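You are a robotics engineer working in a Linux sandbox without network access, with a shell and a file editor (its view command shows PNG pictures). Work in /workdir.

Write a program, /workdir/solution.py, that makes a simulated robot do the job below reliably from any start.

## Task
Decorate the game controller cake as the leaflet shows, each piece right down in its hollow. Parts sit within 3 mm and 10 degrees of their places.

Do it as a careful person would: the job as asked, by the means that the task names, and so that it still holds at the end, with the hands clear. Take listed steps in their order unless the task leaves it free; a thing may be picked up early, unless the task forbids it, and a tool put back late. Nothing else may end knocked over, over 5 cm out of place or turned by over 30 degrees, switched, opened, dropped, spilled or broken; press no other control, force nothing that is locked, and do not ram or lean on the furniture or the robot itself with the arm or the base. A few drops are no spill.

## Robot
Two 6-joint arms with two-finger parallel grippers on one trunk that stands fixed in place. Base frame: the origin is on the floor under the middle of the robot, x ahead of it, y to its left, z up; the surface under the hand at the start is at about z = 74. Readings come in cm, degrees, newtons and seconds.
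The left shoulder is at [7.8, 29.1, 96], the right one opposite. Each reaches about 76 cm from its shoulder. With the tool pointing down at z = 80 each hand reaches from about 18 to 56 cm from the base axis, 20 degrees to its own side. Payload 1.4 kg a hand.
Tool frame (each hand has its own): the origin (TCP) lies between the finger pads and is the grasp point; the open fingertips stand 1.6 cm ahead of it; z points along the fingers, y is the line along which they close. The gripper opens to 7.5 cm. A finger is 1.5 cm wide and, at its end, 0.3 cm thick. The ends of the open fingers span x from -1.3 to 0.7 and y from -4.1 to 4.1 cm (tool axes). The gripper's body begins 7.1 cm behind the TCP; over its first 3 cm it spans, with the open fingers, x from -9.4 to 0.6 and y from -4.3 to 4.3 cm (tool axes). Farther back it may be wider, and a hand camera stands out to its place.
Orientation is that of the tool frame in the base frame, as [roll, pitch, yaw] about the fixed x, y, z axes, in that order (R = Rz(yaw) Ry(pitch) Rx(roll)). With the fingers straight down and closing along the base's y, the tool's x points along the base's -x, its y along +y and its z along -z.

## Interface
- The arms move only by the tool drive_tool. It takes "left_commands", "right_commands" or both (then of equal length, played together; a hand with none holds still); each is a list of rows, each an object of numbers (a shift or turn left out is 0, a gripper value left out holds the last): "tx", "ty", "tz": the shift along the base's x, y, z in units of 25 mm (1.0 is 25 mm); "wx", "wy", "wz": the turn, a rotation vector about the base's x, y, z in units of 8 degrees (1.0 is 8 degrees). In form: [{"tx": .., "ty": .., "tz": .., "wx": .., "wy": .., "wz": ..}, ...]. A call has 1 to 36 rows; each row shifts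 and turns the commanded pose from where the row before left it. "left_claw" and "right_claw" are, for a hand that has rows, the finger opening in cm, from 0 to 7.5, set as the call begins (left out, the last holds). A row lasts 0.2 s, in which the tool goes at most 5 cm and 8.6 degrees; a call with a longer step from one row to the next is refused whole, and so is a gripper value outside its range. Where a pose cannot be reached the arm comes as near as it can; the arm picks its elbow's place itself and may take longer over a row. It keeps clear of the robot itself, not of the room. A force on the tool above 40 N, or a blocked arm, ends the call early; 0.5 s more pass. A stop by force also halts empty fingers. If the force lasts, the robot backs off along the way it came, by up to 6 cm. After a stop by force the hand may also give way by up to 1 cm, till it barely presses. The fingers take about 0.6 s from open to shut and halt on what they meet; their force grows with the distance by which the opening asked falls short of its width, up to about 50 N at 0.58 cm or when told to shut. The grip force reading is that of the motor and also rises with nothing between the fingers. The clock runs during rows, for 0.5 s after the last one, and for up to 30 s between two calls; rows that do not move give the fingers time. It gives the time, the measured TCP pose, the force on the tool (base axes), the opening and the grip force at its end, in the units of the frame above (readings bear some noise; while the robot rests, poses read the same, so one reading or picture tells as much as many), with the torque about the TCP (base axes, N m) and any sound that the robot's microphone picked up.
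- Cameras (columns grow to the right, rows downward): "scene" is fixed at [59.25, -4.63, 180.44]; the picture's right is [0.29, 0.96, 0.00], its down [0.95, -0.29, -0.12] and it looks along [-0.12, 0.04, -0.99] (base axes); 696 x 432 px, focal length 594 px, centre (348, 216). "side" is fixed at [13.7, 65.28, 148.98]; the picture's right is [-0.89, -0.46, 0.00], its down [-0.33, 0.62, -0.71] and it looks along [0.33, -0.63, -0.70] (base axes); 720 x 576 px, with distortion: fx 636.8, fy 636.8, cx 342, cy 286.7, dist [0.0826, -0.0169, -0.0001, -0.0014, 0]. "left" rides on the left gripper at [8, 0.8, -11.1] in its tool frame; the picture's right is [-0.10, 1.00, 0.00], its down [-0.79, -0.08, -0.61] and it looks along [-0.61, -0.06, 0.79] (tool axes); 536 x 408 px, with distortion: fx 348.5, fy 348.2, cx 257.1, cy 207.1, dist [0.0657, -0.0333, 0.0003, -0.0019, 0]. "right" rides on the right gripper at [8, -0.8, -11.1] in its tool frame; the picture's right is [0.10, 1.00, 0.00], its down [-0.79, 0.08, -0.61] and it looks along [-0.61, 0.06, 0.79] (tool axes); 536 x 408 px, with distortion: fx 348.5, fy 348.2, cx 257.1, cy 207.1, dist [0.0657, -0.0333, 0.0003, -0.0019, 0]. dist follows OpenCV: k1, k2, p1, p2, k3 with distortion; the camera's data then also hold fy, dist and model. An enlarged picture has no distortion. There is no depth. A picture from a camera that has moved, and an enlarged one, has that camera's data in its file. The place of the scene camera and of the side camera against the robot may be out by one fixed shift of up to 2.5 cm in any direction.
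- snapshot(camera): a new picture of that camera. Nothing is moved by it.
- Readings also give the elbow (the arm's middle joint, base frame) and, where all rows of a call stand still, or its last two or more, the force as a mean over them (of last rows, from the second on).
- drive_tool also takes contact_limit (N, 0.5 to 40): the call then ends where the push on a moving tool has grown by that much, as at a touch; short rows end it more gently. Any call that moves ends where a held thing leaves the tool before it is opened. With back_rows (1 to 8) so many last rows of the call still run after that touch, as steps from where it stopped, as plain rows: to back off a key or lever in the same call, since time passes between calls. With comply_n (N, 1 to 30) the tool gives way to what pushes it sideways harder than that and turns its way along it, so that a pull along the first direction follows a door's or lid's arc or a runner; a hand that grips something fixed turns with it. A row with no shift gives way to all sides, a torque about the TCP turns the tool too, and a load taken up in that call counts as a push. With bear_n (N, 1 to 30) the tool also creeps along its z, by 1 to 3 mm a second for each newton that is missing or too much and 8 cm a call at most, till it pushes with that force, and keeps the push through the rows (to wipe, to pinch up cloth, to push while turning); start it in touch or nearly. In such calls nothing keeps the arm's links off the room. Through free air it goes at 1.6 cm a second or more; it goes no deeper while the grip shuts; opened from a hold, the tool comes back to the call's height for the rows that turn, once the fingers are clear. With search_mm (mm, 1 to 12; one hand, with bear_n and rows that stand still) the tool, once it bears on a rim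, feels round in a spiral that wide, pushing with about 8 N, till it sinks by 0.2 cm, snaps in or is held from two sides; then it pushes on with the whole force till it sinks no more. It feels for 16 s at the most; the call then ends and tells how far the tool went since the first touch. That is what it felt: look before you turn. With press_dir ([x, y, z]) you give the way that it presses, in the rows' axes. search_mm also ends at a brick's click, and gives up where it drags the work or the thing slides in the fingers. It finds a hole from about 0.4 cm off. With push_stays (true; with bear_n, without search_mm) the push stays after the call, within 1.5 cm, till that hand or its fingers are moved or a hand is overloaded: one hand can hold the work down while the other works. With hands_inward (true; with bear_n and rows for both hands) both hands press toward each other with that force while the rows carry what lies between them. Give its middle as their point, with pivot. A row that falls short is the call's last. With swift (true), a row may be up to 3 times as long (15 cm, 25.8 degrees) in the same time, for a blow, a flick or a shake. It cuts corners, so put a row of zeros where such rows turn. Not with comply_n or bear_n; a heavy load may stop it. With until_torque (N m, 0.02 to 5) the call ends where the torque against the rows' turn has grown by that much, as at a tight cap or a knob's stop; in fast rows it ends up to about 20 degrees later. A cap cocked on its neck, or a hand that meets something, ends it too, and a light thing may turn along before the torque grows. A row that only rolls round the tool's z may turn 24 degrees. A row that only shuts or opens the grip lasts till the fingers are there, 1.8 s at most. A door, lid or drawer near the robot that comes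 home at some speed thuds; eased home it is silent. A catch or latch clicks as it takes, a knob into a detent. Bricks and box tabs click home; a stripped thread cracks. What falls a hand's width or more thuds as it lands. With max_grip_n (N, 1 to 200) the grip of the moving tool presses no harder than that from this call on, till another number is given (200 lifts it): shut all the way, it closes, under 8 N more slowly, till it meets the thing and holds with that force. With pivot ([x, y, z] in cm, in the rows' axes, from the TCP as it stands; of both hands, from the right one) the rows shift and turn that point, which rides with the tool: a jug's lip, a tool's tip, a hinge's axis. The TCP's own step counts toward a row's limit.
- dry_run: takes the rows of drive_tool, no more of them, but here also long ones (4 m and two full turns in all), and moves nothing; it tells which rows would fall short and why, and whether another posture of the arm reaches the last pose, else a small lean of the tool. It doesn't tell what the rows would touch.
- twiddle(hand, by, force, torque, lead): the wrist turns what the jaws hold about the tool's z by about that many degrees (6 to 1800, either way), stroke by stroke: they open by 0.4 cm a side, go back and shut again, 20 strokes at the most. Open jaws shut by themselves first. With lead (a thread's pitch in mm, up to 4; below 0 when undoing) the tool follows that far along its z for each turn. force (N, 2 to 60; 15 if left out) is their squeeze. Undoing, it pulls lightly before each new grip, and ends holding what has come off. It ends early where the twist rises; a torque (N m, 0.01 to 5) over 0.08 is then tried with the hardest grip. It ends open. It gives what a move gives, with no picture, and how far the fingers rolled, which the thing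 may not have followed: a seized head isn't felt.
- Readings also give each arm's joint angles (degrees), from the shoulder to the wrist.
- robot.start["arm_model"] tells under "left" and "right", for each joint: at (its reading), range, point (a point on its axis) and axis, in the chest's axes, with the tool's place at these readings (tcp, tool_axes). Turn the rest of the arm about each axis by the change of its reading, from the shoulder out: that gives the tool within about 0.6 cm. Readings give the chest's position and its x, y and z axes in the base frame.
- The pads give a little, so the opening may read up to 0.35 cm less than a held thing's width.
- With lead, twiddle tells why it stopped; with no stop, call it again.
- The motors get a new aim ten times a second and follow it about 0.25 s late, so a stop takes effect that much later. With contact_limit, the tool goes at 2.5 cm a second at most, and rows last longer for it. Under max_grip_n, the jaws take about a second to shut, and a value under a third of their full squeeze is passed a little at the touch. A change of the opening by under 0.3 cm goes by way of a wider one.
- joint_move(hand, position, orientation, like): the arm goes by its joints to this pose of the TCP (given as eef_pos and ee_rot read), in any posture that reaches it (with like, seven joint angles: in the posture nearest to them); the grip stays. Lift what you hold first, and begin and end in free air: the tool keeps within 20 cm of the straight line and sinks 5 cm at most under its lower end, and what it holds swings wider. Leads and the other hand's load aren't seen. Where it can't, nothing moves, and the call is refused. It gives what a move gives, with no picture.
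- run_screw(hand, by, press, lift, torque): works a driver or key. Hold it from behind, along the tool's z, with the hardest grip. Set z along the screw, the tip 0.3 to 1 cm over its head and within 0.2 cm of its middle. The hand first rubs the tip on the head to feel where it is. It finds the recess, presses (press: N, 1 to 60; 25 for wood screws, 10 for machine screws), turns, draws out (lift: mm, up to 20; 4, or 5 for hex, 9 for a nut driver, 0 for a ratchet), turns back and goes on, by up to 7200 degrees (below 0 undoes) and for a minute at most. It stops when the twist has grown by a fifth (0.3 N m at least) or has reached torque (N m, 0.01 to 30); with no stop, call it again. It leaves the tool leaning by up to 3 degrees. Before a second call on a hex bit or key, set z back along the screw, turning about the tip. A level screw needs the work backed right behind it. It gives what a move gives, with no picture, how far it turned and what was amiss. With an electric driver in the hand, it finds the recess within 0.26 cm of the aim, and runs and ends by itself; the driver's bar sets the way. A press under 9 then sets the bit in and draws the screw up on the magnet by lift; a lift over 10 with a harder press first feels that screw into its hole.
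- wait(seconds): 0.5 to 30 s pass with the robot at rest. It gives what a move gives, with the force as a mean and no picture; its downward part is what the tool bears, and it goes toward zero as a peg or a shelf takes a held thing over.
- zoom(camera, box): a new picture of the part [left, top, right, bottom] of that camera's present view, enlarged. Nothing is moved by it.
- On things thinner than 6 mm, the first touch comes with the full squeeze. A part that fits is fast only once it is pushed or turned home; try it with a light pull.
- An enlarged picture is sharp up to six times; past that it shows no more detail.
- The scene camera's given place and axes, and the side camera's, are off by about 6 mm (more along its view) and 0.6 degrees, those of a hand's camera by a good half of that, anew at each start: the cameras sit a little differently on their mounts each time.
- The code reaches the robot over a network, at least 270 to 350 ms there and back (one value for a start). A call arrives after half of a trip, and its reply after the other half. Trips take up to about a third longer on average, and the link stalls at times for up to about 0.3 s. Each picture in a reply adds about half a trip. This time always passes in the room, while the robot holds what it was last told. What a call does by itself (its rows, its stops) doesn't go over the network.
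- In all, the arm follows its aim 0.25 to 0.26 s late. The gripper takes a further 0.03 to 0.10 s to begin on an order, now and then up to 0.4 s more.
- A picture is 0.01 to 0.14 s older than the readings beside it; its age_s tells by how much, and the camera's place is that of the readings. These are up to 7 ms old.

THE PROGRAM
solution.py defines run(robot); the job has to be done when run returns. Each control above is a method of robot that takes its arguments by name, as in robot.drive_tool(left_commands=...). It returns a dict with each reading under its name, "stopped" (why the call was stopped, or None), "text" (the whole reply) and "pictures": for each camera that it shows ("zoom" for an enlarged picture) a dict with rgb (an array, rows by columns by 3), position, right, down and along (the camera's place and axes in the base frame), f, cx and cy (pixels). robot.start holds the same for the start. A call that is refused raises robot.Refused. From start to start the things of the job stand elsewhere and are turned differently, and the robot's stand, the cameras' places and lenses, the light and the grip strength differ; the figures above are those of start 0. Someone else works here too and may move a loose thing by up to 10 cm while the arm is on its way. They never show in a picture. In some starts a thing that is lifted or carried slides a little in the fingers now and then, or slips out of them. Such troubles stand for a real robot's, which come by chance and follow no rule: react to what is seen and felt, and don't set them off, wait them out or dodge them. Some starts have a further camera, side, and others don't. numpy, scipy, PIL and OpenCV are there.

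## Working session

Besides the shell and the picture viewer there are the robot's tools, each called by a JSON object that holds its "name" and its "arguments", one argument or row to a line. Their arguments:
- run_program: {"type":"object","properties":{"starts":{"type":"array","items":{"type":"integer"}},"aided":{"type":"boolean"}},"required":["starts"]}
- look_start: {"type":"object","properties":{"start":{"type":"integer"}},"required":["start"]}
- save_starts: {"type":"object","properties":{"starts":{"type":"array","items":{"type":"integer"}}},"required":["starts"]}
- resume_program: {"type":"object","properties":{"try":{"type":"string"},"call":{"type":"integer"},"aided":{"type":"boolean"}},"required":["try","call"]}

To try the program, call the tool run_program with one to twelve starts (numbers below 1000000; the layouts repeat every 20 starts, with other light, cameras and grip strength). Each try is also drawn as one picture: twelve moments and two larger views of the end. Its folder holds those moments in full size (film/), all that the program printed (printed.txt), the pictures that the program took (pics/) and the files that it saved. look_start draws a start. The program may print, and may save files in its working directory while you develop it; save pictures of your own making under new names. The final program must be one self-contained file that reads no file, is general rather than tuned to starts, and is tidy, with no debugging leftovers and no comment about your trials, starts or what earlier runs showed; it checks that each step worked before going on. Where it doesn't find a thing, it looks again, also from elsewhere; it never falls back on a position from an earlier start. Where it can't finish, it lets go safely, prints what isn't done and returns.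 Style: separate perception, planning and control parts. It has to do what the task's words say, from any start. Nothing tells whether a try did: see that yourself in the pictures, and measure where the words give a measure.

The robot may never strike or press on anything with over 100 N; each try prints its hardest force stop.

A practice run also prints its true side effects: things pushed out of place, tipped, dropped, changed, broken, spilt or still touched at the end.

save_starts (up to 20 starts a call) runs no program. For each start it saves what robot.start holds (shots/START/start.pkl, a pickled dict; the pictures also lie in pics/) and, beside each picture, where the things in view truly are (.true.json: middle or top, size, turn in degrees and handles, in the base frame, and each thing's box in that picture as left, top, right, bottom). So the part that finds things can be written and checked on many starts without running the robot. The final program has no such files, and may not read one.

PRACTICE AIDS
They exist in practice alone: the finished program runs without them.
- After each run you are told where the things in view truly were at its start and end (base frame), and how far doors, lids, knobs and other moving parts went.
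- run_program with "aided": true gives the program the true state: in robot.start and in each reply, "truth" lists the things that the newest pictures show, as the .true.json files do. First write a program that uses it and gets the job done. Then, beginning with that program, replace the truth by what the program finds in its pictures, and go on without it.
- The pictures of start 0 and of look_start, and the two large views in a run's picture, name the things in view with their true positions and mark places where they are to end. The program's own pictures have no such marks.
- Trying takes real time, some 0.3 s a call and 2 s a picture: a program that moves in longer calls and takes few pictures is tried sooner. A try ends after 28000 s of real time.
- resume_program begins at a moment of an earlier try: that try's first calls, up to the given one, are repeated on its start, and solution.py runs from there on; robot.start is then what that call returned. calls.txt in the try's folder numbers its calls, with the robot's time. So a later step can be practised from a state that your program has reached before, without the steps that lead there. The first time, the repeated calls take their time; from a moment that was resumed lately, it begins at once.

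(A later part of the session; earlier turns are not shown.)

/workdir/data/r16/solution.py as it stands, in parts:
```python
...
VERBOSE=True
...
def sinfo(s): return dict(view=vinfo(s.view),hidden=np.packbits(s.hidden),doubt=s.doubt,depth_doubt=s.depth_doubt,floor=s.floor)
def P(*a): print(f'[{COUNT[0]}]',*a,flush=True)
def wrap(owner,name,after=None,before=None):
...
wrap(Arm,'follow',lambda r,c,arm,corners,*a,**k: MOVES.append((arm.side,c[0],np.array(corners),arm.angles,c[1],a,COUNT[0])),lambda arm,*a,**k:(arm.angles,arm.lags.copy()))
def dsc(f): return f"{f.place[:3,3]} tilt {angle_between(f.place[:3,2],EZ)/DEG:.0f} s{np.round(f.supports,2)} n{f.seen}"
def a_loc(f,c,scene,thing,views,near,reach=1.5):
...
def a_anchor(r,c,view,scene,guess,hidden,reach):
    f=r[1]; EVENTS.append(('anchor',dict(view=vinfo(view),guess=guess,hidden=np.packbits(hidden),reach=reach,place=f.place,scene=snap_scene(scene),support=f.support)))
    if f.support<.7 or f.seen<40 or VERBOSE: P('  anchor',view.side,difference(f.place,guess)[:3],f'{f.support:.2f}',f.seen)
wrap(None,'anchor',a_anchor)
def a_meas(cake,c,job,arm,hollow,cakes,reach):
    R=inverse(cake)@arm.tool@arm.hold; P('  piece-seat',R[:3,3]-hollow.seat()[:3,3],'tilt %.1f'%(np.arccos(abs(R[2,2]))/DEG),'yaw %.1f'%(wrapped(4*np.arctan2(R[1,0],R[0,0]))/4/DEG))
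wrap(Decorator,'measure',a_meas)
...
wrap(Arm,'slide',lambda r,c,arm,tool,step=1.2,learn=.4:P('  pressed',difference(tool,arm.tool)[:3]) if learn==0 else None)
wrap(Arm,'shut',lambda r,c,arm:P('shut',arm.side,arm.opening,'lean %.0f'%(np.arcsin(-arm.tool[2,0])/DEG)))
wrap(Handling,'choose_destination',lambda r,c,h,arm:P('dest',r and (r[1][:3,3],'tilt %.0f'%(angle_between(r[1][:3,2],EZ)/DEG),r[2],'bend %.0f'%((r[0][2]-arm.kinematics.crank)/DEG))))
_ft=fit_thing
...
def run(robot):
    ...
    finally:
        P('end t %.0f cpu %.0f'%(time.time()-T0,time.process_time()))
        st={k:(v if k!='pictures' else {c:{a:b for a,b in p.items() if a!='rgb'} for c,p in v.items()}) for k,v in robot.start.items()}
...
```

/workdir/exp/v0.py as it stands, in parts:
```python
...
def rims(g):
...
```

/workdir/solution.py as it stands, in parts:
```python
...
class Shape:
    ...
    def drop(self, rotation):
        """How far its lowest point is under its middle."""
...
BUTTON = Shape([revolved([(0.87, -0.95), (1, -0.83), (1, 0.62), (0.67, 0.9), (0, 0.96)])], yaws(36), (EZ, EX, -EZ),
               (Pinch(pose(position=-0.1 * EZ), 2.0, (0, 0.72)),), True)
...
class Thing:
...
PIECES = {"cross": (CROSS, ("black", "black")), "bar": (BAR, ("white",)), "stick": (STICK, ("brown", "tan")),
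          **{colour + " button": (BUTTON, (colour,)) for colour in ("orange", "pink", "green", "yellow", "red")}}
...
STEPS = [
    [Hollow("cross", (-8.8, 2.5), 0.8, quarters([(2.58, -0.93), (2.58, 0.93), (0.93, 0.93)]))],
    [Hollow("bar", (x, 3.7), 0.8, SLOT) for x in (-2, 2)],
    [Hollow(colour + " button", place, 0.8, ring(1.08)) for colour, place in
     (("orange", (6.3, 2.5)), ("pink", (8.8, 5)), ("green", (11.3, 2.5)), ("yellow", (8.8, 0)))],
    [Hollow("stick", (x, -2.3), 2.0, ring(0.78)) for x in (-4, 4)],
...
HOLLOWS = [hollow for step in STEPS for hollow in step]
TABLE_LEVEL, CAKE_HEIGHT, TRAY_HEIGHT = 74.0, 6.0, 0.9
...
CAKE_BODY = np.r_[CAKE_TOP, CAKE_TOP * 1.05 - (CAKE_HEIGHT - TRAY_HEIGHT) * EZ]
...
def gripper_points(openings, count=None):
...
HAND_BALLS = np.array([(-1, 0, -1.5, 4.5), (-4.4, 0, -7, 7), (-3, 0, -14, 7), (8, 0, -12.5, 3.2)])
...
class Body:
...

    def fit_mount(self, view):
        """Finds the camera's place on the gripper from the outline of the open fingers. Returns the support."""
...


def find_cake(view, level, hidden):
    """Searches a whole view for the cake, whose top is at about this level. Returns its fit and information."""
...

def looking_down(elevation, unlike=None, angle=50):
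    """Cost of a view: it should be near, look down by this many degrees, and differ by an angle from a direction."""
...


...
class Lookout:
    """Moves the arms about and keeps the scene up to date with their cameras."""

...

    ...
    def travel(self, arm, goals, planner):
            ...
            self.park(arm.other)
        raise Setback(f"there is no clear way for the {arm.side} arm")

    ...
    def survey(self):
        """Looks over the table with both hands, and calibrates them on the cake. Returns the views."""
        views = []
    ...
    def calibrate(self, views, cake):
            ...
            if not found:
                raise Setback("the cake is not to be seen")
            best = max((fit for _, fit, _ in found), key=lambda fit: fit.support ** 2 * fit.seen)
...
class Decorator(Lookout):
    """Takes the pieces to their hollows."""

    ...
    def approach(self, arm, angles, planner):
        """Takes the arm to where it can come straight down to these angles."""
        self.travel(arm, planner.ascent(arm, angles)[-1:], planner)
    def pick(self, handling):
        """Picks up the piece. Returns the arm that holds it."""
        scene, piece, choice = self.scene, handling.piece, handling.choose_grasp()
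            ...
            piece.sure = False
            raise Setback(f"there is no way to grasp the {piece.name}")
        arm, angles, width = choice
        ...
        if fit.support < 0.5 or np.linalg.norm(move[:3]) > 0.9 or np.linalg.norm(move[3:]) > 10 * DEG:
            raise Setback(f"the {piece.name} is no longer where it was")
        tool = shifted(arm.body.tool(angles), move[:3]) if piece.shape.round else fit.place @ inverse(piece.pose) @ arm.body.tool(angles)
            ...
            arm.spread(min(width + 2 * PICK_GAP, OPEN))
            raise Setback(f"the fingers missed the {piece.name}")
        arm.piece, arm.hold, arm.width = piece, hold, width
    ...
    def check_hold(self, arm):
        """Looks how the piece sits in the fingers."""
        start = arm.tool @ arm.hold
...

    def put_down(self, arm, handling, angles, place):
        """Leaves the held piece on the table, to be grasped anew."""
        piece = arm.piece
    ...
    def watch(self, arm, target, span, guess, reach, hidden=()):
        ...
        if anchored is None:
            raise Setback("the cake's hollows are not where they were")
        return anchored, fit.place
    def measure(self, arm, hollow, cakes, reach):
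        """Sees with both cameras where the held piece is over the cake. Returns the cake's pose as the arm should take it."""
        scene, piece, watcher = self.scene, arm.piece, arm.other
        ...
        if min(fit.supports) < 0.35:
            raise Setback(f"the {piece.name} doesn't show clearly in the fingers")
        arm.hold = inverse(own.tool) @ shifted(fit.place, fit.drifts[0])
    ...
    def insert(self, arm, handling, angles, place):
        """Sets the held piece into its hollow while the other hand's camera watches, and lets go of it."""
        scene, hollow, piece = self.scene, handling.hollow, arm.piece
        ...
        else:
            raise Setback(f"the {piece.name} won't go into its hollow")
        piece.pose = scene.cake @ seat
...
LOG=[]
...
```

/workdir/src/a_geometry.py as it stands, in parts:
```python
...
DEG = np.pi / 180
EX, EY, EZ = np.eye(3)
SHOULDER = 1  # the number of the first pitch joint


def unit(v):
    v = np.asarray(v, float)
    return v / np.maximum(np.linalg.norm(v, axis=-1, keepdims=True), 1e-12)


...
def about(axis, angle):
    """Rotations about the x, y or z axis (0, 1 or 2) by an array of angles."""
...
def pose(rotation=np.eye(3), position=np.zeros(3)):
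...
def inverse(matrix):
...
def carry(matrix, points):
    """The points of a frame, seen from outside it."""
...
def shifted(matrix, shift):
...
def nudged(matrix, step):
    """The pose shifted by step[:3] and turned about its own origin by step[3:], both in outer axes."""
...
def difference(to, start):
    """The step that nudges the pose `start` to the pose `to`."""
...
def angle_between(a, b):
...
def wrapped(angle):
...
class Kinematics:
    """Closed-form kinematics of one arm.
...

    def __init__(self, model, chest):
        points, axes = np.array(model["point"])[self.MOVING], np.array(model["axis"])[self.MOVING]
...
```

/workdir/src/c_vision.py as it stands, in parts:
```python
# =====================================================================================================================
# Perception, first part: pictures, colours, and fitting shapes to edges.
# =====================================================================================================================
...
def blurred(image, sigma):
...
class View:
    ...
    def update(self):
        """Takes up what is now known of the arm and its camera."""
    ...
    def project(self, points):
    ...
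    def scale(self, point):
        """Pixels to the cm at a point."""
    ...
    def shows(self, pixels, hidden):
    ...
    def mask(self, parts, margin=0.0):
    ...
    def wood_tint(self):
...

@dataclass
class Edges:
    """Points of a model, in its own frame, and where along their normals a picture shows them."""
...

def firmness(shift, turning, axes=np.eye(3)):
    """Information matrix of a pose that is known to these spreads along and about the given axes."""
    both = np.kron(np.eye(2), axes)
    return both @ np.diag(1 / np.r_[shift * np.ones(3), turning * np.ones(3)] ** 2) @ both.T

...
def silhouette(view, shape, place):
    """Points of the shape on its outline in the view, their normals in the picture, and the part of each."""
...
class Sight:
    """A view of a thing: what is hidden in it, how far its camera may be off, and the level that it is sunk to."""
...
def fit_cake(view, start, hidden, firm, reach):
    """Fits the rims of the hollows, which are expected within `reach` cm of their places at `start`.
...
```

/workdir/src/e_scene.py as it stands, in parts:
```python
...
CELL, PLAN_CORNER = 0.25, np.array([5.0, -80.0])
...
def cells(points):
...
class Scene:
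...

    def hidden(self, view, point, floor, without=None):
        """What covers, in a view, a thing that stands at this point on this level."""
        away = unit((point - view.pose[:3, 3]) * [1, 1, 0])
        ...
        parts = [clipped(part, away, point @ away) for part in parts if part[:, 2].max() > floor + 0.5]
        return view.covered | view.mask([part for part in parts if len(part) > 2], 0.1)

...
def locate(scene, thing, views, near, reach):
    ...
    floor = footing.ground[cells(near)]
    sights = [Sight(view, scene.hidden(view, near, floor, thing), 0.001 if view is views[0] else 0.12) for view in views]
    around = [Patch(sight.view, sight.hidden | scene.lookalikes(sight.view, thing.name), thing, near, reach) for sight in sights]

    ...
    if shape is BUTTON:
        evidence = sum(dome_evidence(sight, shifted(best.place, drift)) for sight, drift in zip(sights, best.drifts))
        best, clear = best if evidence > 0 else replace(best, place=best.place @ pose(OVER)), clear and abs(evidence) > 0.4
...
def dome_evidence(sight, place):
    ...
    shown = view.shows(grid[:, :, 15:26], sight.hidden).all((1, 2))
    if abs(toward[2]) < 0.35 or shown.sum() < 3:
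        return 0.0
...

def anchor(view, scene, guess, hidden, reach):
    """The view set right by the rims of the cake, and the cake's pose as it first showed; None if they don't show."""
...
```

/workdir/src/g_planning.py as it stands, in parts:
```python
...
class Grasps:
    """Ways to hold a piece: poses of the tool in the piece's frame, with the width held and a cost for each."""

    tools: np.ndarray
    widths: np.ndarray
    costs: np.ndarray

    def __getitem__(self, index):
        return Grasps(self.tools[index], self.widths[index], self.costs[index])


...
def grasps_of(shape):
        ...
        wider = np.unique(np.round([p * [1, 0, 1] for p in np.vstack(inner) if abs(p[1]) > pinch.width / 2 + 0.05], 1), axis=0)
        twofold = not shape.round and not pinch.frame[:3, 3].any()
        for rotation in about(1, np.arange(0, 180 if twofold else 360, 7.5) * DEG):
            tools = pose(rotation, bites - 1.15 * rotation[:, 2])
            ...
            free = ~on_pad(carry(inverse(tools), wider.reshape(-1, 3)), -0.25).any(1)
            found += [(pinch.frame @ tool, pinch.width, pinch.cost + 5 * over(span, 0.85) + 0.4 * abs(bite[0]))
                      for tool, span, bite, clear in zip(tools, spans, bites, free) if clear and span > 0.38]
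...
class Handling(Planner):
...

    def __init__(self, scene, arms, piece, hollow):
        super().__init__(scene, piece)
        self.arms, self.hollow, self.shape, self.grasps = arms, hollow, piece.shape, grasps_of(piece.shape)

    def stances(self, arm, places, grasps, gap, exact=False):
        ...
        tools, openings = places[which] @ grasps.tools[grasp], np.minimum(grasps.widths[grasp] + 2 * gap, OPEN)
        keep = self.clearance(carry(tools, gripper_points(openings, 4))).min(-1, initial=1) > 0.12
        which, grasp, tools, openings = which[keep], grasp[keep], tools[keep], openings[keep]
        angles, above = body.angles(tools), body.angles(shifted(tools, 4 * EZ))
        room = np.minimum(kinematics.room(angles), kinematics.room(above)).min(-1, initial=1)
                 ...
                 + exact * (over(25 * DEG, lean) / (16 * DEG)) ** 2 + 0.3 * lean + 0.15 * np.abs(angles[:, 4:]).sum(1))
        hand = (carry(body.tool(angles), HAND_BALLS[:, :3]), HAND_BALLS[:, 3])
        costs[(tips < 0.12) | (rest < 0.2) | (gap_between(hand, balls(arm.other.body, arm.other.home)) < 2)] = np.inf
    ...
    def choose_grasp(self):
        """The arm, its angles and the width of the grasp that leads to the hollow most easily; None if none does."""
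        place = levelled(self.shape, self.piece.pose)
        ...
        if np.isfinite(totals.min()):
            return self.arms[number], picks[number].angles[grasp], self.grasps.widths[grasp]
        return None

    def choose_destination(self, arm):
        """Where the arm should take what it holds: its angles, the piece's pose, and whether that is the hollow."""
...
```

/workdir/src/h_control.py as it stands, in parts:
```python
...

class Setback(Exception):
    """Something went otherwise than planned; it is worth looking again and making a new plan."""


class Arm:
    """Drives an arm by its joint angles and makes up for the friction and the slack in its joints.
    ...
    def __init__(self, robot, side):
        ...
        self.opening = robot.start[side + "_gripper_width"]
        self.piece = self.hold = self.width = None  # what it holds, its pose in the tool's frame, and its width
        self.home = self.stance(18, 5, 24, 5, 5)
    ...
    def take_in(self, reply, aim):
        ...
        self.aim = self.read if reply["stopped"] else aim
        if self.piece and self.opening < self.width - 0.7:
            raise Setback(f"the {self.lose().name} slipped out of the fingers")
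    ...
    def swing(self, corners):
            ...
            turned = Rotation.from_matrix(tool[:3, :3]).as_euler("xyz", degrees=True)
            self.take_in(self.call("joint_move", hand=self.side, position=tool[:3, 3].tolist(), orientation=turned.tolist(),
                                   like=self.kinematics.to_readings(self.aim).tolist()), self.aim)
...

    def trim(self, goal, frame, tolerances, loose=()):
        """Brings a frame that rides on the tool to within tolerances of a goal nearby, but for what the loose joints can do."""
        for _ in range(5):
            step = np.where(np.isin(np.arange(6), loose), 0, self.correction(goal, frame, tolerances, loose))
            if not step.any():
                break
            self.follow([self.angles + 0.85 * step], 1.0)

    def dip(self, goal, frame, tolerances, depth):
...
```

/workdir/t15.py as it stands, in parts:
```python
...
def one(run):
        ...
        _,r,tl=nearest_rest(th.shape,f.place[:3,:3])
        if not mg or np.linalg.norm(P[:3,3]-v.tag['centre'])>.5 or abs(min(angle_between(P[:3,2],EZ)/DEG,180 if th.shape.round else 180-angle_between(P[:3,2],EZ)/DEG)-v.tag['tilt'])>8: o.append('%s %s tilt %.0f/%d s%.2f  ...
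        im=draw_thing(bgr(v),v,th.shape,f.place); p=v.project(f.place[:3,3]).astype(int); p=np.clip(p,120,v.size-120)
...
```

View /workdir/start0/pics/000_scene.png

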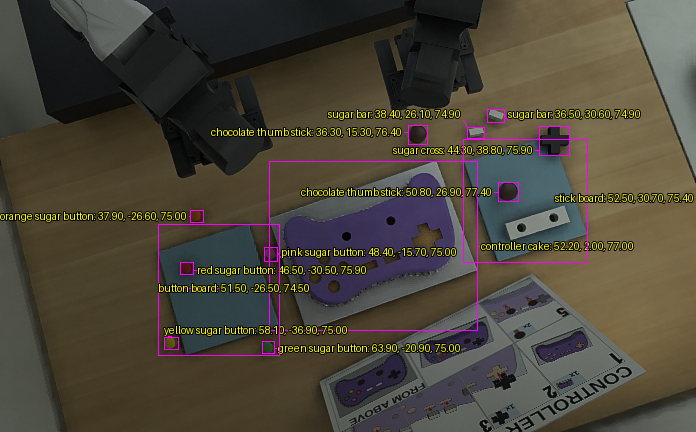

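```bash
cd /workdir && cp -r src /workdir/data/src_ctx4 && python - <<'EOF'
import re
def sub(path, old, new):
    s=open(path).read(); assert s.count(old)==1,(path,old,s.count(old)); open(path,'w').write(s.replace(old,new))
g='src/g_planning.py'
sub(g,'''    """Ways to hold a piece: poses of the tool in the piece's frame, with the width held and a cost for each."""

    tools: np.ndarray
    widths: np.ndarray
    costs: np.ndarray

    def __getitem__(self, index):
        return Grasps(self.tools[index], self.widths[index], self.costs[index])
''','''    """Ways to hold a piece."""

    tools: np.ndarray  # poses of the tool in the piece's frame
    widths: np.ndarray
    bulks: np.ndarray  # in the tool's frame, the direction toward any part of the piece that is wider than that
    costs: np.ndarray

    def __getitem__(self, index):
        return Grasps(self.tools[index], self.widths[index], self.bulks[index], self.costs[index])
''')
sub(g,'''        twofold = not shape.round''','''        twofold, bulk = not shape.round''')
sub(g,'''and not pinch.frame[:3, 3].any()
''','''and not pinch.frame[:3, 3].any(), unit(wider.reshape(-1, 3).sum(0))
''')
sub(g,'''(pinch.frame @ tool, pinch.width, pinch.cost +''','''(pinch.frame @ tool, pinch.width, bulk @ rotation, pinch.cost +''')
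sub(g,'''    def __init__(self, scene, arms, piece, hollow):
        super().__init__(scene, piece)
        self.arms, self.hollow, self.shape, self.grasps = arms, hollow, piece.shape, grasps_of(piece.shape)
''','''    def __init__(self, scene, arms, piece, hollow, tried):
        super().__init__(scene, piece)
        self.arms, self.hollow, self.shape, self.grasps = arms, hollow, piece.shape, grasps_of(piece.shape)
        self.tried = tried  # arms and their angles, which count as less good for another time
''')
sub(g,'''.min(-1, initial=1) > 0.12
''','''.min(-1, initial=1) > 0.12
        keep &= np.sum(tools[:, 2, :3] * grasps.bulks[grasp], 1) < 0.4
''')
sub(g,'''        hand = (carry(body.tool(angles), HAND_BALLS''','''        costs += sum(2.5 * (np.abs(angles - used).max(1) < 10 * DEG) for user, used in self.tried if user is arm)
        hand = (carry(body.tool(angles), HAND_BALLS''')
sub(g,'''"""The arm, its angles and the width of the grasp that leads''','''"""The arm, its angles and the grasp that leads''')
sub(g,'''picks[number].angles[grasp], self.grasps.widths[grasp]''','''picks[number].angles[grasp], self.grasps[[grasp]]''')
s=open(g).read(); i=s.index('    def choose_destination')
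open(g,'w').write(s[:i]+'''    def choose_destination(self, arm, may_insert):
        """Where the arm should take what it holds: its angles, the piece's pose, and whether that is the hollow."""
        held = replace(arm.grasp, tools=inverse(arm.hold)[None])
        best = insertion = self.insertions(arm, held)
        cost = best.costs[0] if may_insert else np.inf
        if cost > 2 * REGRASP_COST:
            for places, value in self.prospects[0]:
                _, put = self.puts(arm, places, held)
                if put.costs[0] + value < cost:
                    best, cost = put, put.costs[0] + value
        return (best.angles[0], best.places[0], best is insertion) if np.isfinite(cost) else (*self.refuge(arm), False)

    def refuge(self, arm):
        """The arm's angles and the piece's pose for leaving it anyhow on a free spot, as low as the fingers allow."""
        options = []
        for spot in self.free_spots():
            toward = spot - arm.kinematics.base
            rotation = about(2, np.arctan2(toward[1], toward[0])) @ about(1, -10 * DEG) @ Kinematics.DOWN
            lowest = (np.r_[arm.load_points(), gripper_points(0, 4) + 0.3 * EZ] @ rotation[2]).min()
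            tool = pose(rotation, spot - lowest * EZ)
            angles = arm.body.angles(tool)
            if arm.kinematics.room(angles).min() > 0:
                options.append((min(self.gaps(arm.body, angles, OPEN)[1], 1) - 0.01 * np.linalg.norm(toward), angles, tool @ arm.hold))
        if not options:
            raise Setback(f"there is nowhere to put the {self.piece.name}")
        return max(options, key=lambda option: option[0])[1:]
''')
h='src/h_control.py'
sub(h,'''class Setback(Exception):
    """Something went otherwise than planned; it is worth looking again and making a new plan."""


''','')
sub('src/a_geometry.py','''SHOULDER = 1  # the number of the first pitch joint

''','''SHOULDER = 1  # the number of the first pitch joint


class Setback(Exception):
    """Something went otherwise than planned; it is worth looking again and making a new plan."""

''')
sub(h,'''self.piece = self.hold = self.width = None  # what it holds, its pose in the tool's frame, and its width''','''self.piece = self.grasp = self.hold = None  # what it holds, how, and the pose of that in the tool's frame''')
sub(h,'''self.opening < self.width - 0.7''','''self.opening < self.grasp.widths[0] - 0.7''')
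sub(h,'''    def trim(self, goal, frame, tolerances, loose=()):
        """Brings a frame that rides on the tool to within tolerances of a goal nearby, but for what the loose joints can do."""
        for _ in range(5):
            step = np.where(np.isin(np.arange(6), loose), 0, self.correction(goal, frame, tolerances, loose))
            if not step.any():
                break
            self.follow([self.angles + 0.85 * step], 1.0)
''','''    def trim(self, goal, frame, tolerances, loose=(), moves=5, free=True):
        """Brings a frame that rides on the tool to within tolerances of a goal nearby, but for what the loose joints can do.

        Returns the number of moves that this took.
        """
        for count in range(moves):
            step = np.where(np.isin(np.arange(6), loose), 0, self.correction(goal, frame, tolerances, loose))
            if not step.any():
                return count
            self.follow([self.angles + 0.85 * step], 1.0, free=free)
        return moves

    def hover(self, tool, height):
        """Goes to where the shoulder alone can lower the tool by this height to a pose."""
        lever = np.linalg.norm(tool[:2, 3] - self.kinematics.base[:2])
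        self.slide(self.body.tool(self.body.angles(tool) - height / lever * np.eye(6)[SHOULDER]))
''')
e='src/e_scene.py'
sub(e,'''    if abs(toward[2]) < 0.35 or shown.sum() < 3:''','''    if abs(toward[2]) < 0.35 or shown.sum() < 3 or view.scale(place[:3, 3]) < 25:''')
sub(e,'''    sights = [Sight(view, scene.hidden(view, near, floor, thing), 0.001 if view is views[0] else 0.12) for view in views]
''','''    sunk = floor + 0.15 if floor > scene.cake[2, 3] - 0.1 else -np.inf
    sights = [Sight(view, scene.hidden(view, near, floor, thing), 0.001 if view is views[0] else 0.12, 0, sunk) for view in views]
''')
sub(g,'''def looking''','''def looking''') if False else None
EOF
cat > src/i_job.py <<'EOF'

# =====================================================================================================================
# The job: looking round, then picking, regrasping and setting in piece by piece, with a check after each step.
# =====================================================================================================================

# Poses of each hand for a look round, and for another: distance and bearing from its base, height, lean and heading.
SURVEYS = (((25, 8, 25, 5, 8), (33, 4, 29, 15, 4), (37, -32, 28, 15, -15), (29, -42, 25, 5, -15)),
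           ((42, -10, 30, 30, -10), (42, -30, 30, 30, -30), (22, -20, 26, 0, -20)))
HOVER = 0.6  # how far over its hollow a piece is lined up
MISHAPS = (Setback, ValueError, cv2.error)  # a fit to a bad picture may fail in its arithmetic


class Lookout:
    """Moves the arms about and keeps the scene up to date with their cameras."""

    def __init__(self, robot):
        self.arms = left, right = Arm(robot, "left"), Arm(robot, "right")
        left.other, right.other = right, left
        self.scene, self.filled = None, {}  # filled: for each hollow that is done, its piece

    def rise(self, arm, planner):
        path = planner.ascent(arm, arm.angles)
        if len(path) > 1:
            arm.follow(path[:0:-3][::-1], 1.2)

    def travel(self, arm, goals, planner):
        """Takes the arm to the first of the goals that it can get to, if need be by parking the other. Tells whether it did."""
        self.rise(arm, planner)
        for may_park in (not arm.other.piece, False):
            for goal in goals:
                corners = planner.route(arm, goal)
                if corners:
                    arm.swing(corners)
                    return True
            if may_park:
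                self.park(arm.other)
        return False

    def park(self, arm):
        if np.abs(arm.angles - arm.home).max() > 3 * DEG:
            planner = Planner(self.scene, arm.piece)
            self.rise(arm, planner)
            arm.swing(planner.route(arm, arm.home) or [raised(arm.angles, 10), arm.home])

    def make_room(self, arm, angles, gap):
        """Parks the other arm if it is idle and would be nearer than this to the arm at these angles."""
        if not arm.other.piece and gap_between(balls(arm.body, angles), balls(arm.other.body, arm.other.angles)) < gap:
            self.park(arm.other)

    def face(self, arm, planner, target, radius, cost):
        """Brings an empty hand's camera to a good place for seeing the target. Tells whether it did."""
        if arm.opening < 7:
            self.rise(arm, planner)
            arm.spread(OPEN)
        goals = planner.viewpoints(arm, target, radius, cost, arm.other.angles if arm.other.piece else arm.other.home)
        if not len(goals):
            return False
        self.make_room(arm, goals[0], 12)
        return np.abs(goals[0] - arm.angles).max() < 2 * DEG or self.travel(arm, goals[:6], planner)

    def peer(self, planner, target, radius, cost, span, far=False):
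        """A view of the target by the nearer, or the farther, of the empty hands that can get to one."""
        for arm in sorted(self.arms, key=lambda arm: np.linalg.norm(target - arm.kinematics.base), reverse=far):
            if not arm.piece and self.face(arm, planner, target, radius, cost):
                return arm.look(target, span)
        raise Setback("neither hand can get a view")

    def survey(self):
        """Looks over the table with both hands, and calibrates them on the cake. Returns the views."""
        views = []
        for arm in self.arms:
            arm.spread(OPEN)
            arm.swing([arm.home])
        for stances in SURVEYS:
            views += [view for arm in self.arms for view in self.look_round(arm, stances)]
            cake = self.calibrate(views, None)
            if cake is not None:
                break
        else:
            raise Setback("the cake is not to be seen")
        self.scene = Scene(cake, views)
        planner = Planner(self.scene)
        for arm in self.arms:
            toward = unit((cake[:3, 3] - arm.kinematics.base) * [1, 1, 0])
            for heading, elevation in ((-30, 60), (0, 30), (30, 50)):
                direction = about(2, heading * DEG) @ toward - np.tan(elevation * DEG) * EZ
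                if self.face(arm, planner, cake[:3, 3], 3, looking_along(direction, 30)):
                    views.append(arm.look(cake[:3, 3], 27))
            self.park(arm)
        self.scene = Scene(self.calibrate(views, cake), views)
        return views

    def look_round(self, arm, stances):
        """Views from these stances. The camera is set right by the table's colour and the own fingers on the way."""
        views = []
        for stance in stances:
            arm.swing([arm.stance(*stance)])
            views.append(arm.look())
            if arm.body.mount is arm.body.given_mount:
                arm.body.tint = views[-1].wood_tint()
                arm.body.fit_mount(arm.look(carry(arm.tool, [-EX])[0], 8.5))
        arm.swing([arm.home])
        return views

    def calibrate(self, views, cake):
        """Calibrates the arms on the cake, which is near the given pose if there is one. Returns its pose, if known."""
        bodies = [arm.body for arm in self.arms]
        for _ in range(3 if cake is None else 2):
            for view in views:
                view.update()
            found = [find_cake(view, TABLE_LEVEL + CAKE_HEIGHT, view.covered) if cake is None else
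                     fit_cake(view, cake, view.covered, firmness(1, 1.5 * DEG), 2) for view in views]
            found = [(view, fit, information) for view, (fit, information) in zip(views, found) if fit.support > 0.55 and fit.seen > 60]
            if not found:
                break
            best = max((fit for _, fit, _ in found), key=lambda fit: fit.support ** 2 * fit.seen)
            cake = calibrate(bodies, [(view, inverse(view.pose) @ fit.place, information) for view, fit, information in found],
                             best.place if cake is None else cake)
        for view in views:
            view.update()
        return cake

    def follow_cake(self):
        """Finds the cake anew, and takes what sits in it along."""
        scene = self.scene
        for arm in self.arms:
            self.park(arm)
        for far in (False, True):
            view = self.peer(Planner(scene), scene.cake[:3, 3], 4, looking_along(EX - 2 * EZ, 38), 40, far)
            fit, _ = find_cake(view, scene.cake[2, 3], view.covered)
            if fit.support > 0.4 and fit.seen > 60:
                move = difference(fit.place, scene.cake) * [1, 1, 0, 0, 0, 1]
                cake = nudged(scene.cake, move) if np.abs(move / firmness(0.6, 1.5 * DEG).diagonal() ** -0.5).max() > 1 else scene.cake
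                for piece in self.filled.values():
                    piece.pose = cake @ inverse(scene.cake) @ piece.pose
                scene.cake = cake
                return

    def examine(self, piece):
        """Looks closely, from up to four sides, at where a piece is thought to be. Tells whether it is there."""
        scene, shape, offset = self.scene, piece.shape, abs(piece.shape.parts[0][:, 2].mean())
        near = np.minimum(piece.pose[:3, 3], [np.inf, np.inf, scene.ground()[cells(piece.pose[:3, 3])] + shape.size[2] / 2 + offset])
        piece.pose, piece.sure = pose(piece.pose[:3, :3], near), False
        planner, views, seen, axis = Planner(scene, piece), [], {}, EZ
        for elevation in (60, 25, 45, 45):
            cost = looking_down(elevation, [near - view.pose[:3, 3] for view in views], axis=axis)
            views.append(self.peer(planner, near, shape.radius, cost, 2 * shape.radius + 4 * offset + (3.5 if views else 6.5)))
            pixel = scene.pick_out(views[-1], piece.name, near, 2 + shape.radius)
            if pixel is not None:
                seen[views[-1]] = pixel
                near = meeting_point(seen, seen.values(), near)
            if 2 * len(seen) < len(views):
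                break
            if len(views) > 1:
                fit, clear = locate(scene, piece, views, near, 1 + offset)
                support = sorted(fit.supports)[-2]
                piece.pose, piece.sure, axis = fit.place, support > 0.45, fit.place[:3, 2] if shape is BUTTON else EZ
                if clear and support > 0.62:
                    break
        return piece.sure

    def take_stock(self, views):
        """Finds the pieces that the views show, and looks at each closely; then searches for those that are missing."""
        scene, wanted = self.scene, [hollow.piece for hollow in HOLLOWS]
        likely = {name: [place for place, _ in scene.candidates(views, name)] for name in PIECES}
        for name, places in likely.items():
            scene.pieces += [Thing(name, *PIECES[name], pose(position=place)) for place in places[:max(1, wanted.count(name))]]
        missing = []
        for piece in sorted(scene.pieces, key=lambda piece: -piece.pose[1, 3]):
            if not self.confirm(piece):
                missing.append(piece)
        for piece in missing:
            self.search(piece.name, piece.pose[:3, 3], 12 if piece.name in wanted else 2)

    def confirm(self, piece):
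        """Tells whether a close look finds the piece, and strikes it from the scene if not."""
        try:
            self.examine(piece)
        except MISHAPS as mishap:
            print(f"{piece.name}: {mishap}")
        if not piece.sure:
            self.scene.pieces.remove(piece)
        return piece.sure

    def search(self, name, near, looks):
        """Looks round for a piece, first near a place and then wherever it hasn't looked yet. Returns it, if found."""
        scene, tried = self.scene, []
        reach = np.min([np.linalg.norm(PLAN - arm.kinematics.base[:2], axis=-1) for arm in self.arms], 0)
        unseen = np.float32(scene.open & (reach < 68) & (PLAN[..., 0] > 20))
        unseen *= 0.05 + np.exp(-(np.linalg.norm(PLAN - near[:2], axis=-1) / 12) ** 2)
        for number in range(looks):
            ground = scene.ground()
            index = np.unravel_index(np.argmax(blurred(unseen, 3 / CELL) * scene.open), unseen.shape)
            target = np.r_[PLAN[index], ground[index] + 1]
            unseen *= np.where(np.linalg.norm(PLAN - target[:2], axis=-1) < 5, 0.3, 1)
            try:
                view = self.peer(Planner(scene), target, 1, looking_along(-EZ, 32), 30, number % 3 == 2)
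            except Setback:
                continue
            unseen *= np.where(scene.overlooked(view), 0.03, 1)
            for place, _ in sorted(scene.spot(view, name), key=lambda spot: -spot[1])[:3]:
                if all(np.linalg.norm(place - other) > 2 for other in tried[-6:]):
                    tried.append(place)
                    scene.pieces.append(Thing(name, *PIECES[name], pose(position=place)))
                    if self.confirm(scene.pieces[-1]):
                        return scene.pieces[-1]
        return None


class Decorator(Lookout):
    """Takes the pieces to their hollows."""

    def __init__(self, robot):
        super().__init__(robot)
        self.tried, self.misfits = [], 0  # stances used for the present hollow; insertions tried with the present hold

    def spare(self, hollow):
        """A piece for the hollow, seen closely; None if none is to be found."""
        seat = (self.scene.cake @ hollow.seat())[:3, 3]
        loose = [piece for piece in self.scene.pieces if piece.name == hollow.piece and piece not in self.filled.values()]
        loose.sort(key=lambda piece: (piece.sure, np.linalg.norm(piece.pose[:3, 3] - seat)))
        if loose and (loose[0].sure or self.confirm(loose[0])):
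            return loose[0]
        return self.search(hollow.piece, loose[0].pose[:3, 3] if loose else seat, 14) or (loose[1:] or [None])[0]

    def approach(self, arm, angles, planner):
        """Takes the arm to where it can come straight down to these angles."""
        self.tried.append((arm, angles))
        self.make_room(arm, angles, 5)
        if not self.travel(arm, planner.ascent(arm, angles)[-1:], planner):
            raise Setback(f"there is no clear way for the {arm.side} arm")

    def pick(self, handling):
        """Picks up the piece. Returns the arm that holds it."""
        piece, choice = handling.piece, handling.choose_grasp()
        piece.sure = False
        if not choice:
            raise Setback(f"there is no way to grasp the {piece.name}")
        arm, angles, grasp = choice
        tool, width = arm.body.tool(angles), grasp.widths[0]
        self.rise(arm, handling)
        arm.spread(width + 2 * PICK_GAP)
        self.approach(arm, angles, handling)
        for part in (0.4, 0):
            tool = self.aim_at(arm, piece, tool)
            arm.slide(shifted(tool, part * (arm.tool[2, 3] - tool[2, 3]) * EZ), free=part > 0)
        if np.linalg.norm(difference(tool, arm.tool)[:3]) > 0.7:
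            raise Setback(f"the fingers are held up beside the {piece.name}")
        arm.trim(tool, np.eye(4), spreads(0.1, 2.5 * DEG), moves=2, free=False)
        hold = gripped(piece.shape, inverse(arm.tool) @ piece.pose)
        arm.shut()
        if not width - 0.5 < arm.opening < width + 0.3:
            arm.spread(width + 2 * PICK_GAP)
            raise Setback(f"the fingers missed the {piece.name}")
        arm.piece, arm.grasp, arm.hold, self.misfits = piece, grasp, hold, 0
        self.rise(arm, handling)
        self.check_hold(arm)
        return arm

    def aim_at(self, arm, piece, tool):
        """Looks at a piece that is about to be grasped. Returns the tool's pose for that, as it now needs to be."""
        scene, middle = self.scene, piece.pose[:3, 3]
        view = arm.look(middle, 2 * piece.shape.radius + 4)
        floor = scene.ground()[cells(middle)]
        sight = Sight(view, scene.hidden(view, middle, floor, piece), floor=scene.sunk_below(floor))
        fit = refit(piece, piece.pose, [sight], firmness([0.3, 0.3, 0.1], np.array([1, 1, 3]) * DEG), 1.0, EZ)
        if fit.seen < 0.3 * len(silhouette(view, piece.shape, piece.pose)[0]):
            return tool
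        move = difference(fit.place, piece.pose)
        if fit.support < 0.45 or np.linalg.norm(move[:3]) > 1.0 or np.linalg.norm(move[3:]) > 10 * DEG:
            raise Setback(f"the {piece.name} is no longer where it was")
        tool = shifted(tool, move[:3]) if piece.shape.round else fit.place @ inverse(piece.pose) @ tool
        piece.pose = fit.place
        return tool

    def check_hold(self, arm):
        """Looks how the piece sits in the fingers."""
        view = arm.look((arm.tool @ arm.hold)[:3, 3], 2 * arm.piece.shape.radius + 2.5)
        firm = firmness([0.25, 0.08, 0.25], np.array([1.5, 5, 1.5]) * DEG, view.tool[:3, :3])
        fit = refit(arm.piece, view.tool @ arm.hold, [Sight(view, view.covered)], firm, 1.0, view.tool[:3, 1])
        if fit.support > 0.5:
            arm.hold = inverse(view.tool) @ fit.place

    def put_down(self, arm, handling, angles, place):
        """Leaves the held piece on the table, to be grasped anew."""
        piece, tool = arm.piece, arm.body.tool(angles)
        self.approach(arm, angles, handling)
        self.check_hold(arm)
        lowest = np.r_[carry(tool, arm.load_points()), carry(tool, gripper_points(arm.opening, 4)) - 0.2 * EZ][:, 2].min()
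        tool = shifted(tool, (place[2, 3] - piece.shape.drop(place[:3, :3]) - lowest) * EZ)
        arm.slide(shifted(tool, 1.5 * EZ))
        arm.slide(shifted(tool, -0.3 * EZ), 0.4, False)
        arm.ease()
        piece.pose = pose(nearest_rest(piece.shape, place[:3, :3])[0], (arm.tool @ arm.hold)[:3, 3])
        arm.spread(arm.opening + 2 * PICK_GAP + 0.1)
        self.rise(arm, handling)

    def watch(self, arm, target, span, cakes, reach, hidden=()):
        """A view of a place on the cake that is set right by the cake's rims, and whether they showed.

        `cakes` holds the cake's pose as each arm last saw it, and is kept up to date.
        """
        view = arm.look(target, span)
        fit = fit_rims(view, self.scene, cakes[arm], view.mask(hidden, 0.3), reach)
        if fit.support > 0.45:
            cakes[arm] = fit.place
        return view.anchored(cakes[arm], self.scene.cake), fit.support > 0.45

    def measure(self, arm, hollow, cakes, reach):
        """Sees with both cameras where the held piece is over the cake. Returns the cake's pose as the arm should take it."""
        scene, piece = self.scene, arm.piece
        target = carry(scene.cake, [(*hollow.place, piece.shape.size[2] / 2)])[0]
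        load = [carry(arm.tool @ arm.hold, part) for part in piece.shape.parts]
        views, anchored = zip(*(self.watch(each, target, 9 + piece.shape.size[2], cakes, reach, load) for each in (arm, arm.other)))
        if not any(anchored):
            self.follow_cake()
            raise Setback("the cake's hollows are not where they were")
        own, start = views[0], views[0].tool @ arm.hold
        covers = [own.gripper, views[1].mask(arm.parts(own.tool), 0.2)]
        sights = [Sight(view, cover | scene.hidden(view, start[:3, 3], scene.cake[2, 3], piece, False), 0.01 if exact else 0.3, 0.3)
                  for view, cover, exact in zip(views, covers, anchored)]
        fit = refit(piece, start, sights, firmness(0.4, np.array([1.5, 4, 1.5]) * DEG, own.tool[:3, :3]), 1.0, own.tool[:3, 1])
        if max(fit.supports) < 0.55:
            self.check_hold(arm)
            raise Setback(f"the {piece.name} doesn't show clearly in the fingers")
        arm.hold = inverse(own.tool) @ shifted(fit.place, fit.drifts[0])
        return arm.tool @ arm.hold @ inverse(fit.place) @ scene.cake

    def insert(self, arm, handling, angles, place):
        """Sets the held piece into its hollow while the other hand's camera watches, and lets go of it."""
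        scene, hollow, piece = self.scene, handling.hollow, arm.piece
        seat = pose((inverse(scene.cake) @ place)[:3, :3], hollow.seat()[:3, 3])
        target, cakes = carry(scene.cake, [(*hollow.place, 0.4)])[0], dict.fromkeys(self.arms, scene.cake)
        self.misfits += 1
        self.approach(arm, angles, handling)
        own_ray = target - (arm.body.tool(angles) @ arm.body.mount)[:3, 3]
        self.face(arm.other, handling, target, 0.8, looking_down(32, [own_ray], 75))
        if not any(self.try_entering(arm, hollow, seat, cakes, arm.body.tool(angles), reach) for reach in (1.0, 0.3, 0.3)):
            raise Setback(f"the {piece.name} won't go into its hollow")
        piece.pose = scene.cake @ seat
        arm.spread(arm.opening + 2 * RELEASE_GAP + 0.1)
        arm.slide(shifted(arm.tool, 1.5 * EZ), 0.5, False)
        self.rise(arm, handling)
        views = [self.watch(each, piece.pose[:3, 3], 9 + piece.shape.size[2], cakes, 0.5, piece.parts()) for each in (arm, arm.other)]
        if not is_seated(scene, piece, views):
            raise Setback(f"the {piece.name} doesn't seem to sit right")
        piece.sure, self.filled[hollow] = True, piece

    def try_entering(self, arm, hollow, seat, cakes, planned, reach):
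        """Lines the held piece up over its hollow and lowers it. Tells whether it went in; lifts it again if not."""
        shape = arm.piece.shape
        foot = pose(position=-shape.size[2] / 2 * seat[2, :3])
        tolerances = spreads([0.04, 0.04, 0.08], np.array([1.5, 1.5, 10 if shape.round else 2.6 / shape.radius]) * DEG)
        for look in range(4):
            cake = self.measure(arm, hollow, cakes, 0.3 if look else reach)
            rim, frame = cake @ shifted(seat, hollow.depth * EZ) @ foot, arm.hold @ foot
            tool = rim @ inverse(frame)
            room = carry(inverse(cake) @ tool, gripper_points(arm.opening, 4))[:, 2].min()
            if room < min(hollow.depth, 1) - 0.22 or np.linalg.norm(difference(tool, planned)[3:]) > 9 * DEG:
                raise Setback(f"the {arm.piece.name} sits otherwise in the fingers than was planned for")
            miss = difference(rim, arm.tool @ frame)
            if np.linalg.norm(miss[:2]) > 0.8 or not 0.3 < -miss[2] < 1.6 * HOVER:
                arm.hover(tool, HOVER)
            elif arm.trim(rim, frame, tolerances, [SHOULDER]) < 1 + look:
                break
        depth = min(hollow.depth + 0.2, room)
        arm.dip(rim, frame, tolerances, depth)
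        if difference(rim, arm.tool @ frame)[2] < min(0.45 * depth, 0.8):
            arm.wriggle(shifted(tool, -min(depth, 0.6) * EZ))
            if difference(rim, arm.tool @ frame)[2] > 0.25:
                arm.slide(shifted(arm.tool, (depth - difference(rim, arm.tool @ frame)[2]) * -EZ), 0.25, False)
        arm.ease()
        if difference(rim, arm.tool @ frame)[2] > min(0.45 * depth, 0.8):
            return True
        arm.slide(shifted(arm.tool, (difference(rim, arm.tool @ frame)[2] + HOVER) * EZ), 0.5, False)
        return False

    def advance(self, hollow):
        """Takes a piece one move nearer to the hollow. Tells whether there is a piece to go on with."""
        arm = next((arm for arm in self.arms if arm.piece), None)
        if arm:
            arm.ease()
        piece = arm.piece if arm else self.spare(hollow)
        if piece is None:
            return False
        if not arm and lies_at(piece.shape, piece.pose, self.scene.cake @ hollow.seat(), 0.35):
            self.filled[hollow] = piece
            return True
        handling = Handling(self.scene, self.arms, piece, hollow, self.tried)
        arm = arm or self.pick(handling)
        angles, place, final = handling.choose_destination(arm, self.misfits < 3)
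        (self.insert if final else self.put_down)(arm, handling, angles, place)
        return True

    def fill(self, hollow):
        """Works at a hollow till its piece sits in it, or till too much has gone wrong."""
        self.tried = []
        for _ in range(16):
            try:
                if hollow in self.filled or not self.advance(hollow):
                    break
            except MISHAPS as mishap:
                print(f"{hollow.piece}: {mishap}")
        self.let_go(hollow)

    def let_go(self, hollow):
        """Puts down whatever is still held."""
        for arm in self.arms * 3:
            try:
                if arm.piece:
                    handling = Handling(self.scene, self.arms, arm.piece, hollow, self.tried)
                    self.put_down(arm, handling, *handling.refuge(arm))
            except MISHAPS as mishap:
                print(f"{hollow.piece}: {mishap}")

    def inspect(self):
        """Looks at the whole cake with each hand. A hollow whose piece doesn't show right down in it counts as empty again."""
        scene, views = self.scene, {hollow: [] for hollow in self.filled}
        cakes, middle = dict.fromkeys(self.arms, scene.cake), scene.cake[:3, 3]
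        for arm in self.arms:
            if self.face(arm, Planner(scene), middle, 4, looking_along(unit(middle - arm.kinematics.base) - 0.7 * EZ, 34)):
                view = self.watch(arm, middle, 24, cakes, 1.0)
                for seen in views.values():
                    seen.append(view)
            self.park(arm)
        for hollow, seen in views.items():
            if seen and not is_seated(scene, self.filled[hollow], seen):
                self.filled.pop(hollow).sure = False

    def decorate(self):
        """Takes the leaflet's steps in their order, and within a step the hollows that are farther away first."""
        for _ in range(3):
            for step in STEPS:
                for hollow in sorted(step, key=lambda hollow: -(self.scene.cake @ hollow.seat())[0, 3]):
                    self.fill(hollow)
                if not all(hollow in self.filled for hollow in step):
                    break
            else:
                self.inspect()
            if len(self.filled) == len(HOLLOWS):
                return


def run(robot):
    job = Decorator(robot)
    try:
        job.take_stock(job.survey())
        job.decorate()
        for arm in job.arms:
            job.park(arm)
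    except MISHAPS as mishap:
        print(f"Stopping: {mishap}")
    undone = [hollow.piece for hollow in HOLLOWS if hollow not in job.filled]
    print("Not in place: " + ", ".join(undone) if undone else "All pieces are in place.")
EOF
python - <<'EOF'
def sub(path, old, new):
    s=open(path).read(); assert s.count(old)==1,(path,old,s.count(old)); open(path,'w').write(s.replace(old,new))
g='/workdir/src/g_planning.py'; e='/workdir/src/e_scene.py'; c='/workdir/src/c_vision.py'; j='/workdir/src/i_job.py'
sub(g,'''@dataclass
class Grasps:''','''def looking_down(elevation, unlike=(), angle=50, axis=EZ):
    """Cost of a view: it should be near, so many degrees over the plane across an axis, and at an angle to some others."""
    def cost(rays, distances):
        alike = sum((over(angle_between(rays, ray) / DEG, angle) / 15) ** 2 for ray in unlike)
        return ((np.arcsin(np.abs(0.9999 * rays @ axis)) / DEG - elevation) / 10) ** 2 + distances / 6 + alike
    return cost


def looking_along(direction, distance):
    """Cost of a view that should have this direction and distance."""
    def cost(rays, distances):
        return (angle_between(rays, direction) / (12 * DEG)) ** 2 + ((distances - distance) / 6) ** 2
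    return cost


@dataclass
class Grasps:''')
sub(c,'''def firmness(shift, turning, axes=np.eye(3)):''','''def spreads(shift, turning):
    """Six spreads of a pose, from one or three of its position and one or three of its orientation."""
    return np.r_[shift * np.ones(3), turning * np.ones(3)]


def firmness(shift, turning, axes=np.eye(3)):''')
sub(c,'''np.diag(1 / np.r_[shift * np.ones(3), turning * np.ones(3)] ** 2)''','''np.diag(spreads(shift, turning) ** -2)''')
sub(j,'''np.abs(move / firmness(0.6, 1.5 * DEG).diagonal() ** -0.5).max() > 1''','''np.any(np.abs(move) > spreads(0.6, 1.5 * DEG))''')
sub(e,'''    def hidden(self, view, point, floor, without=None):
        """What covers, in a view, a thing that stands at this point on this level."""''','''    def sunk_below(self, floor):
        """The level below which a piece on this floor may be hidden in a hollow."""
        return floor + 0.15 if floor > self.cake[2, 3] - 0.1 else -np.inf

    def overlooked(self, view):
        """The cells of the plan on which the view would show a piece."""
        ground = self.ground()
        pixels, cake = view.project(at_level(ground)), view.mask([carry(self.cake, CAKE_BODY)], 0.5)
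        return grown(view.shows(pixels, view.covered) & (view.shows(pixels, cake) | (ground > self.cake[2, 3] - 1)), -1.5)

    def hidden(self, view, point, floor, without=None, other_arm=True):
        """What covers, in a view, a thing that stands at this point on this level."""''')
sub(e,'''        return view.covered | view.mask([part for part in parts if len(part) > 2], 0.1)''','''        return (view.covered if other_arm else view.gripper) | view.mask([part for part in parts if len(part) > 2], 0.1)''')
sub(e,'''    sunk = floor + 0.15 if floor > scene.cake[2, 3] - 0.1 else -np.inf
    sights = [Sight(view, scene.hidden(view, near, floor, thing), 0.001 if view is views[0] else 0.12, 0, sunk) for view in views]
''','''    sights = [Sight(view, scene.hidden(view, near, floor, thing), 0.001 if view is views[0] else 0.12, 0, scene.sunk_below(floor))
              for view in views]
''')
s=open(e).read(); i=s.index('def anchor(')
open(e,'w').write(s[:i]+'''def fit_rims(view, scene, guess, hidden, reach):
    """Fits the cake, which is expected at about this pose, by what the pieces leave visible of its rims."""
    parts = [carry(guess @ inverse(scene.cake), part) for piece in scene.pieces if piece.sure for part in piece.parts()]
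    parts = [clipped(part, -EZ, -guess[2, 3]) for part in parts if part[:, 2].max() > guess[2, 3]]
    return fit_cake(view, guess, view.mask(parts, 0.2) | hidden | view.covered, firmness(0.4, 0.5 * DEG), reach)[0]


def lies_at(shape, place, seat, tolerance):
    return np.linalg.norm(place[:3, 3] - seat[:3, 3]) < tolerance and apart(shape, place[:3, :3], seat[:3, :3]) < 8 * DEG


def is_seated(scene, piece, views):
    """Whether views of the cake, each with whether it is set right by the rims, show a piece at its pose in a hollow."""
    level, middle = scene.cake[2, 3], piece.pose[:3, 3]
    sights = [Sight(view, scene.hidden(view, middle, level, piece), 0.01 if exact else 0.2, 0.2, scene.sunk_below(level))
              for view, exact in views]
    fit = fit_thing(piece, piece.pose, sights, firmness(0.3, 4 * DEG), 0.3)
    return fit.support > 0.5 and lies_at(piece.shape, fit.place, piece.pose, 0.27)
''')
EOF
cat > exp/devtail.py <<'EOF'

# ---------------- dev instrumentation ----------------
import pickle, time, traceback, functools, sys
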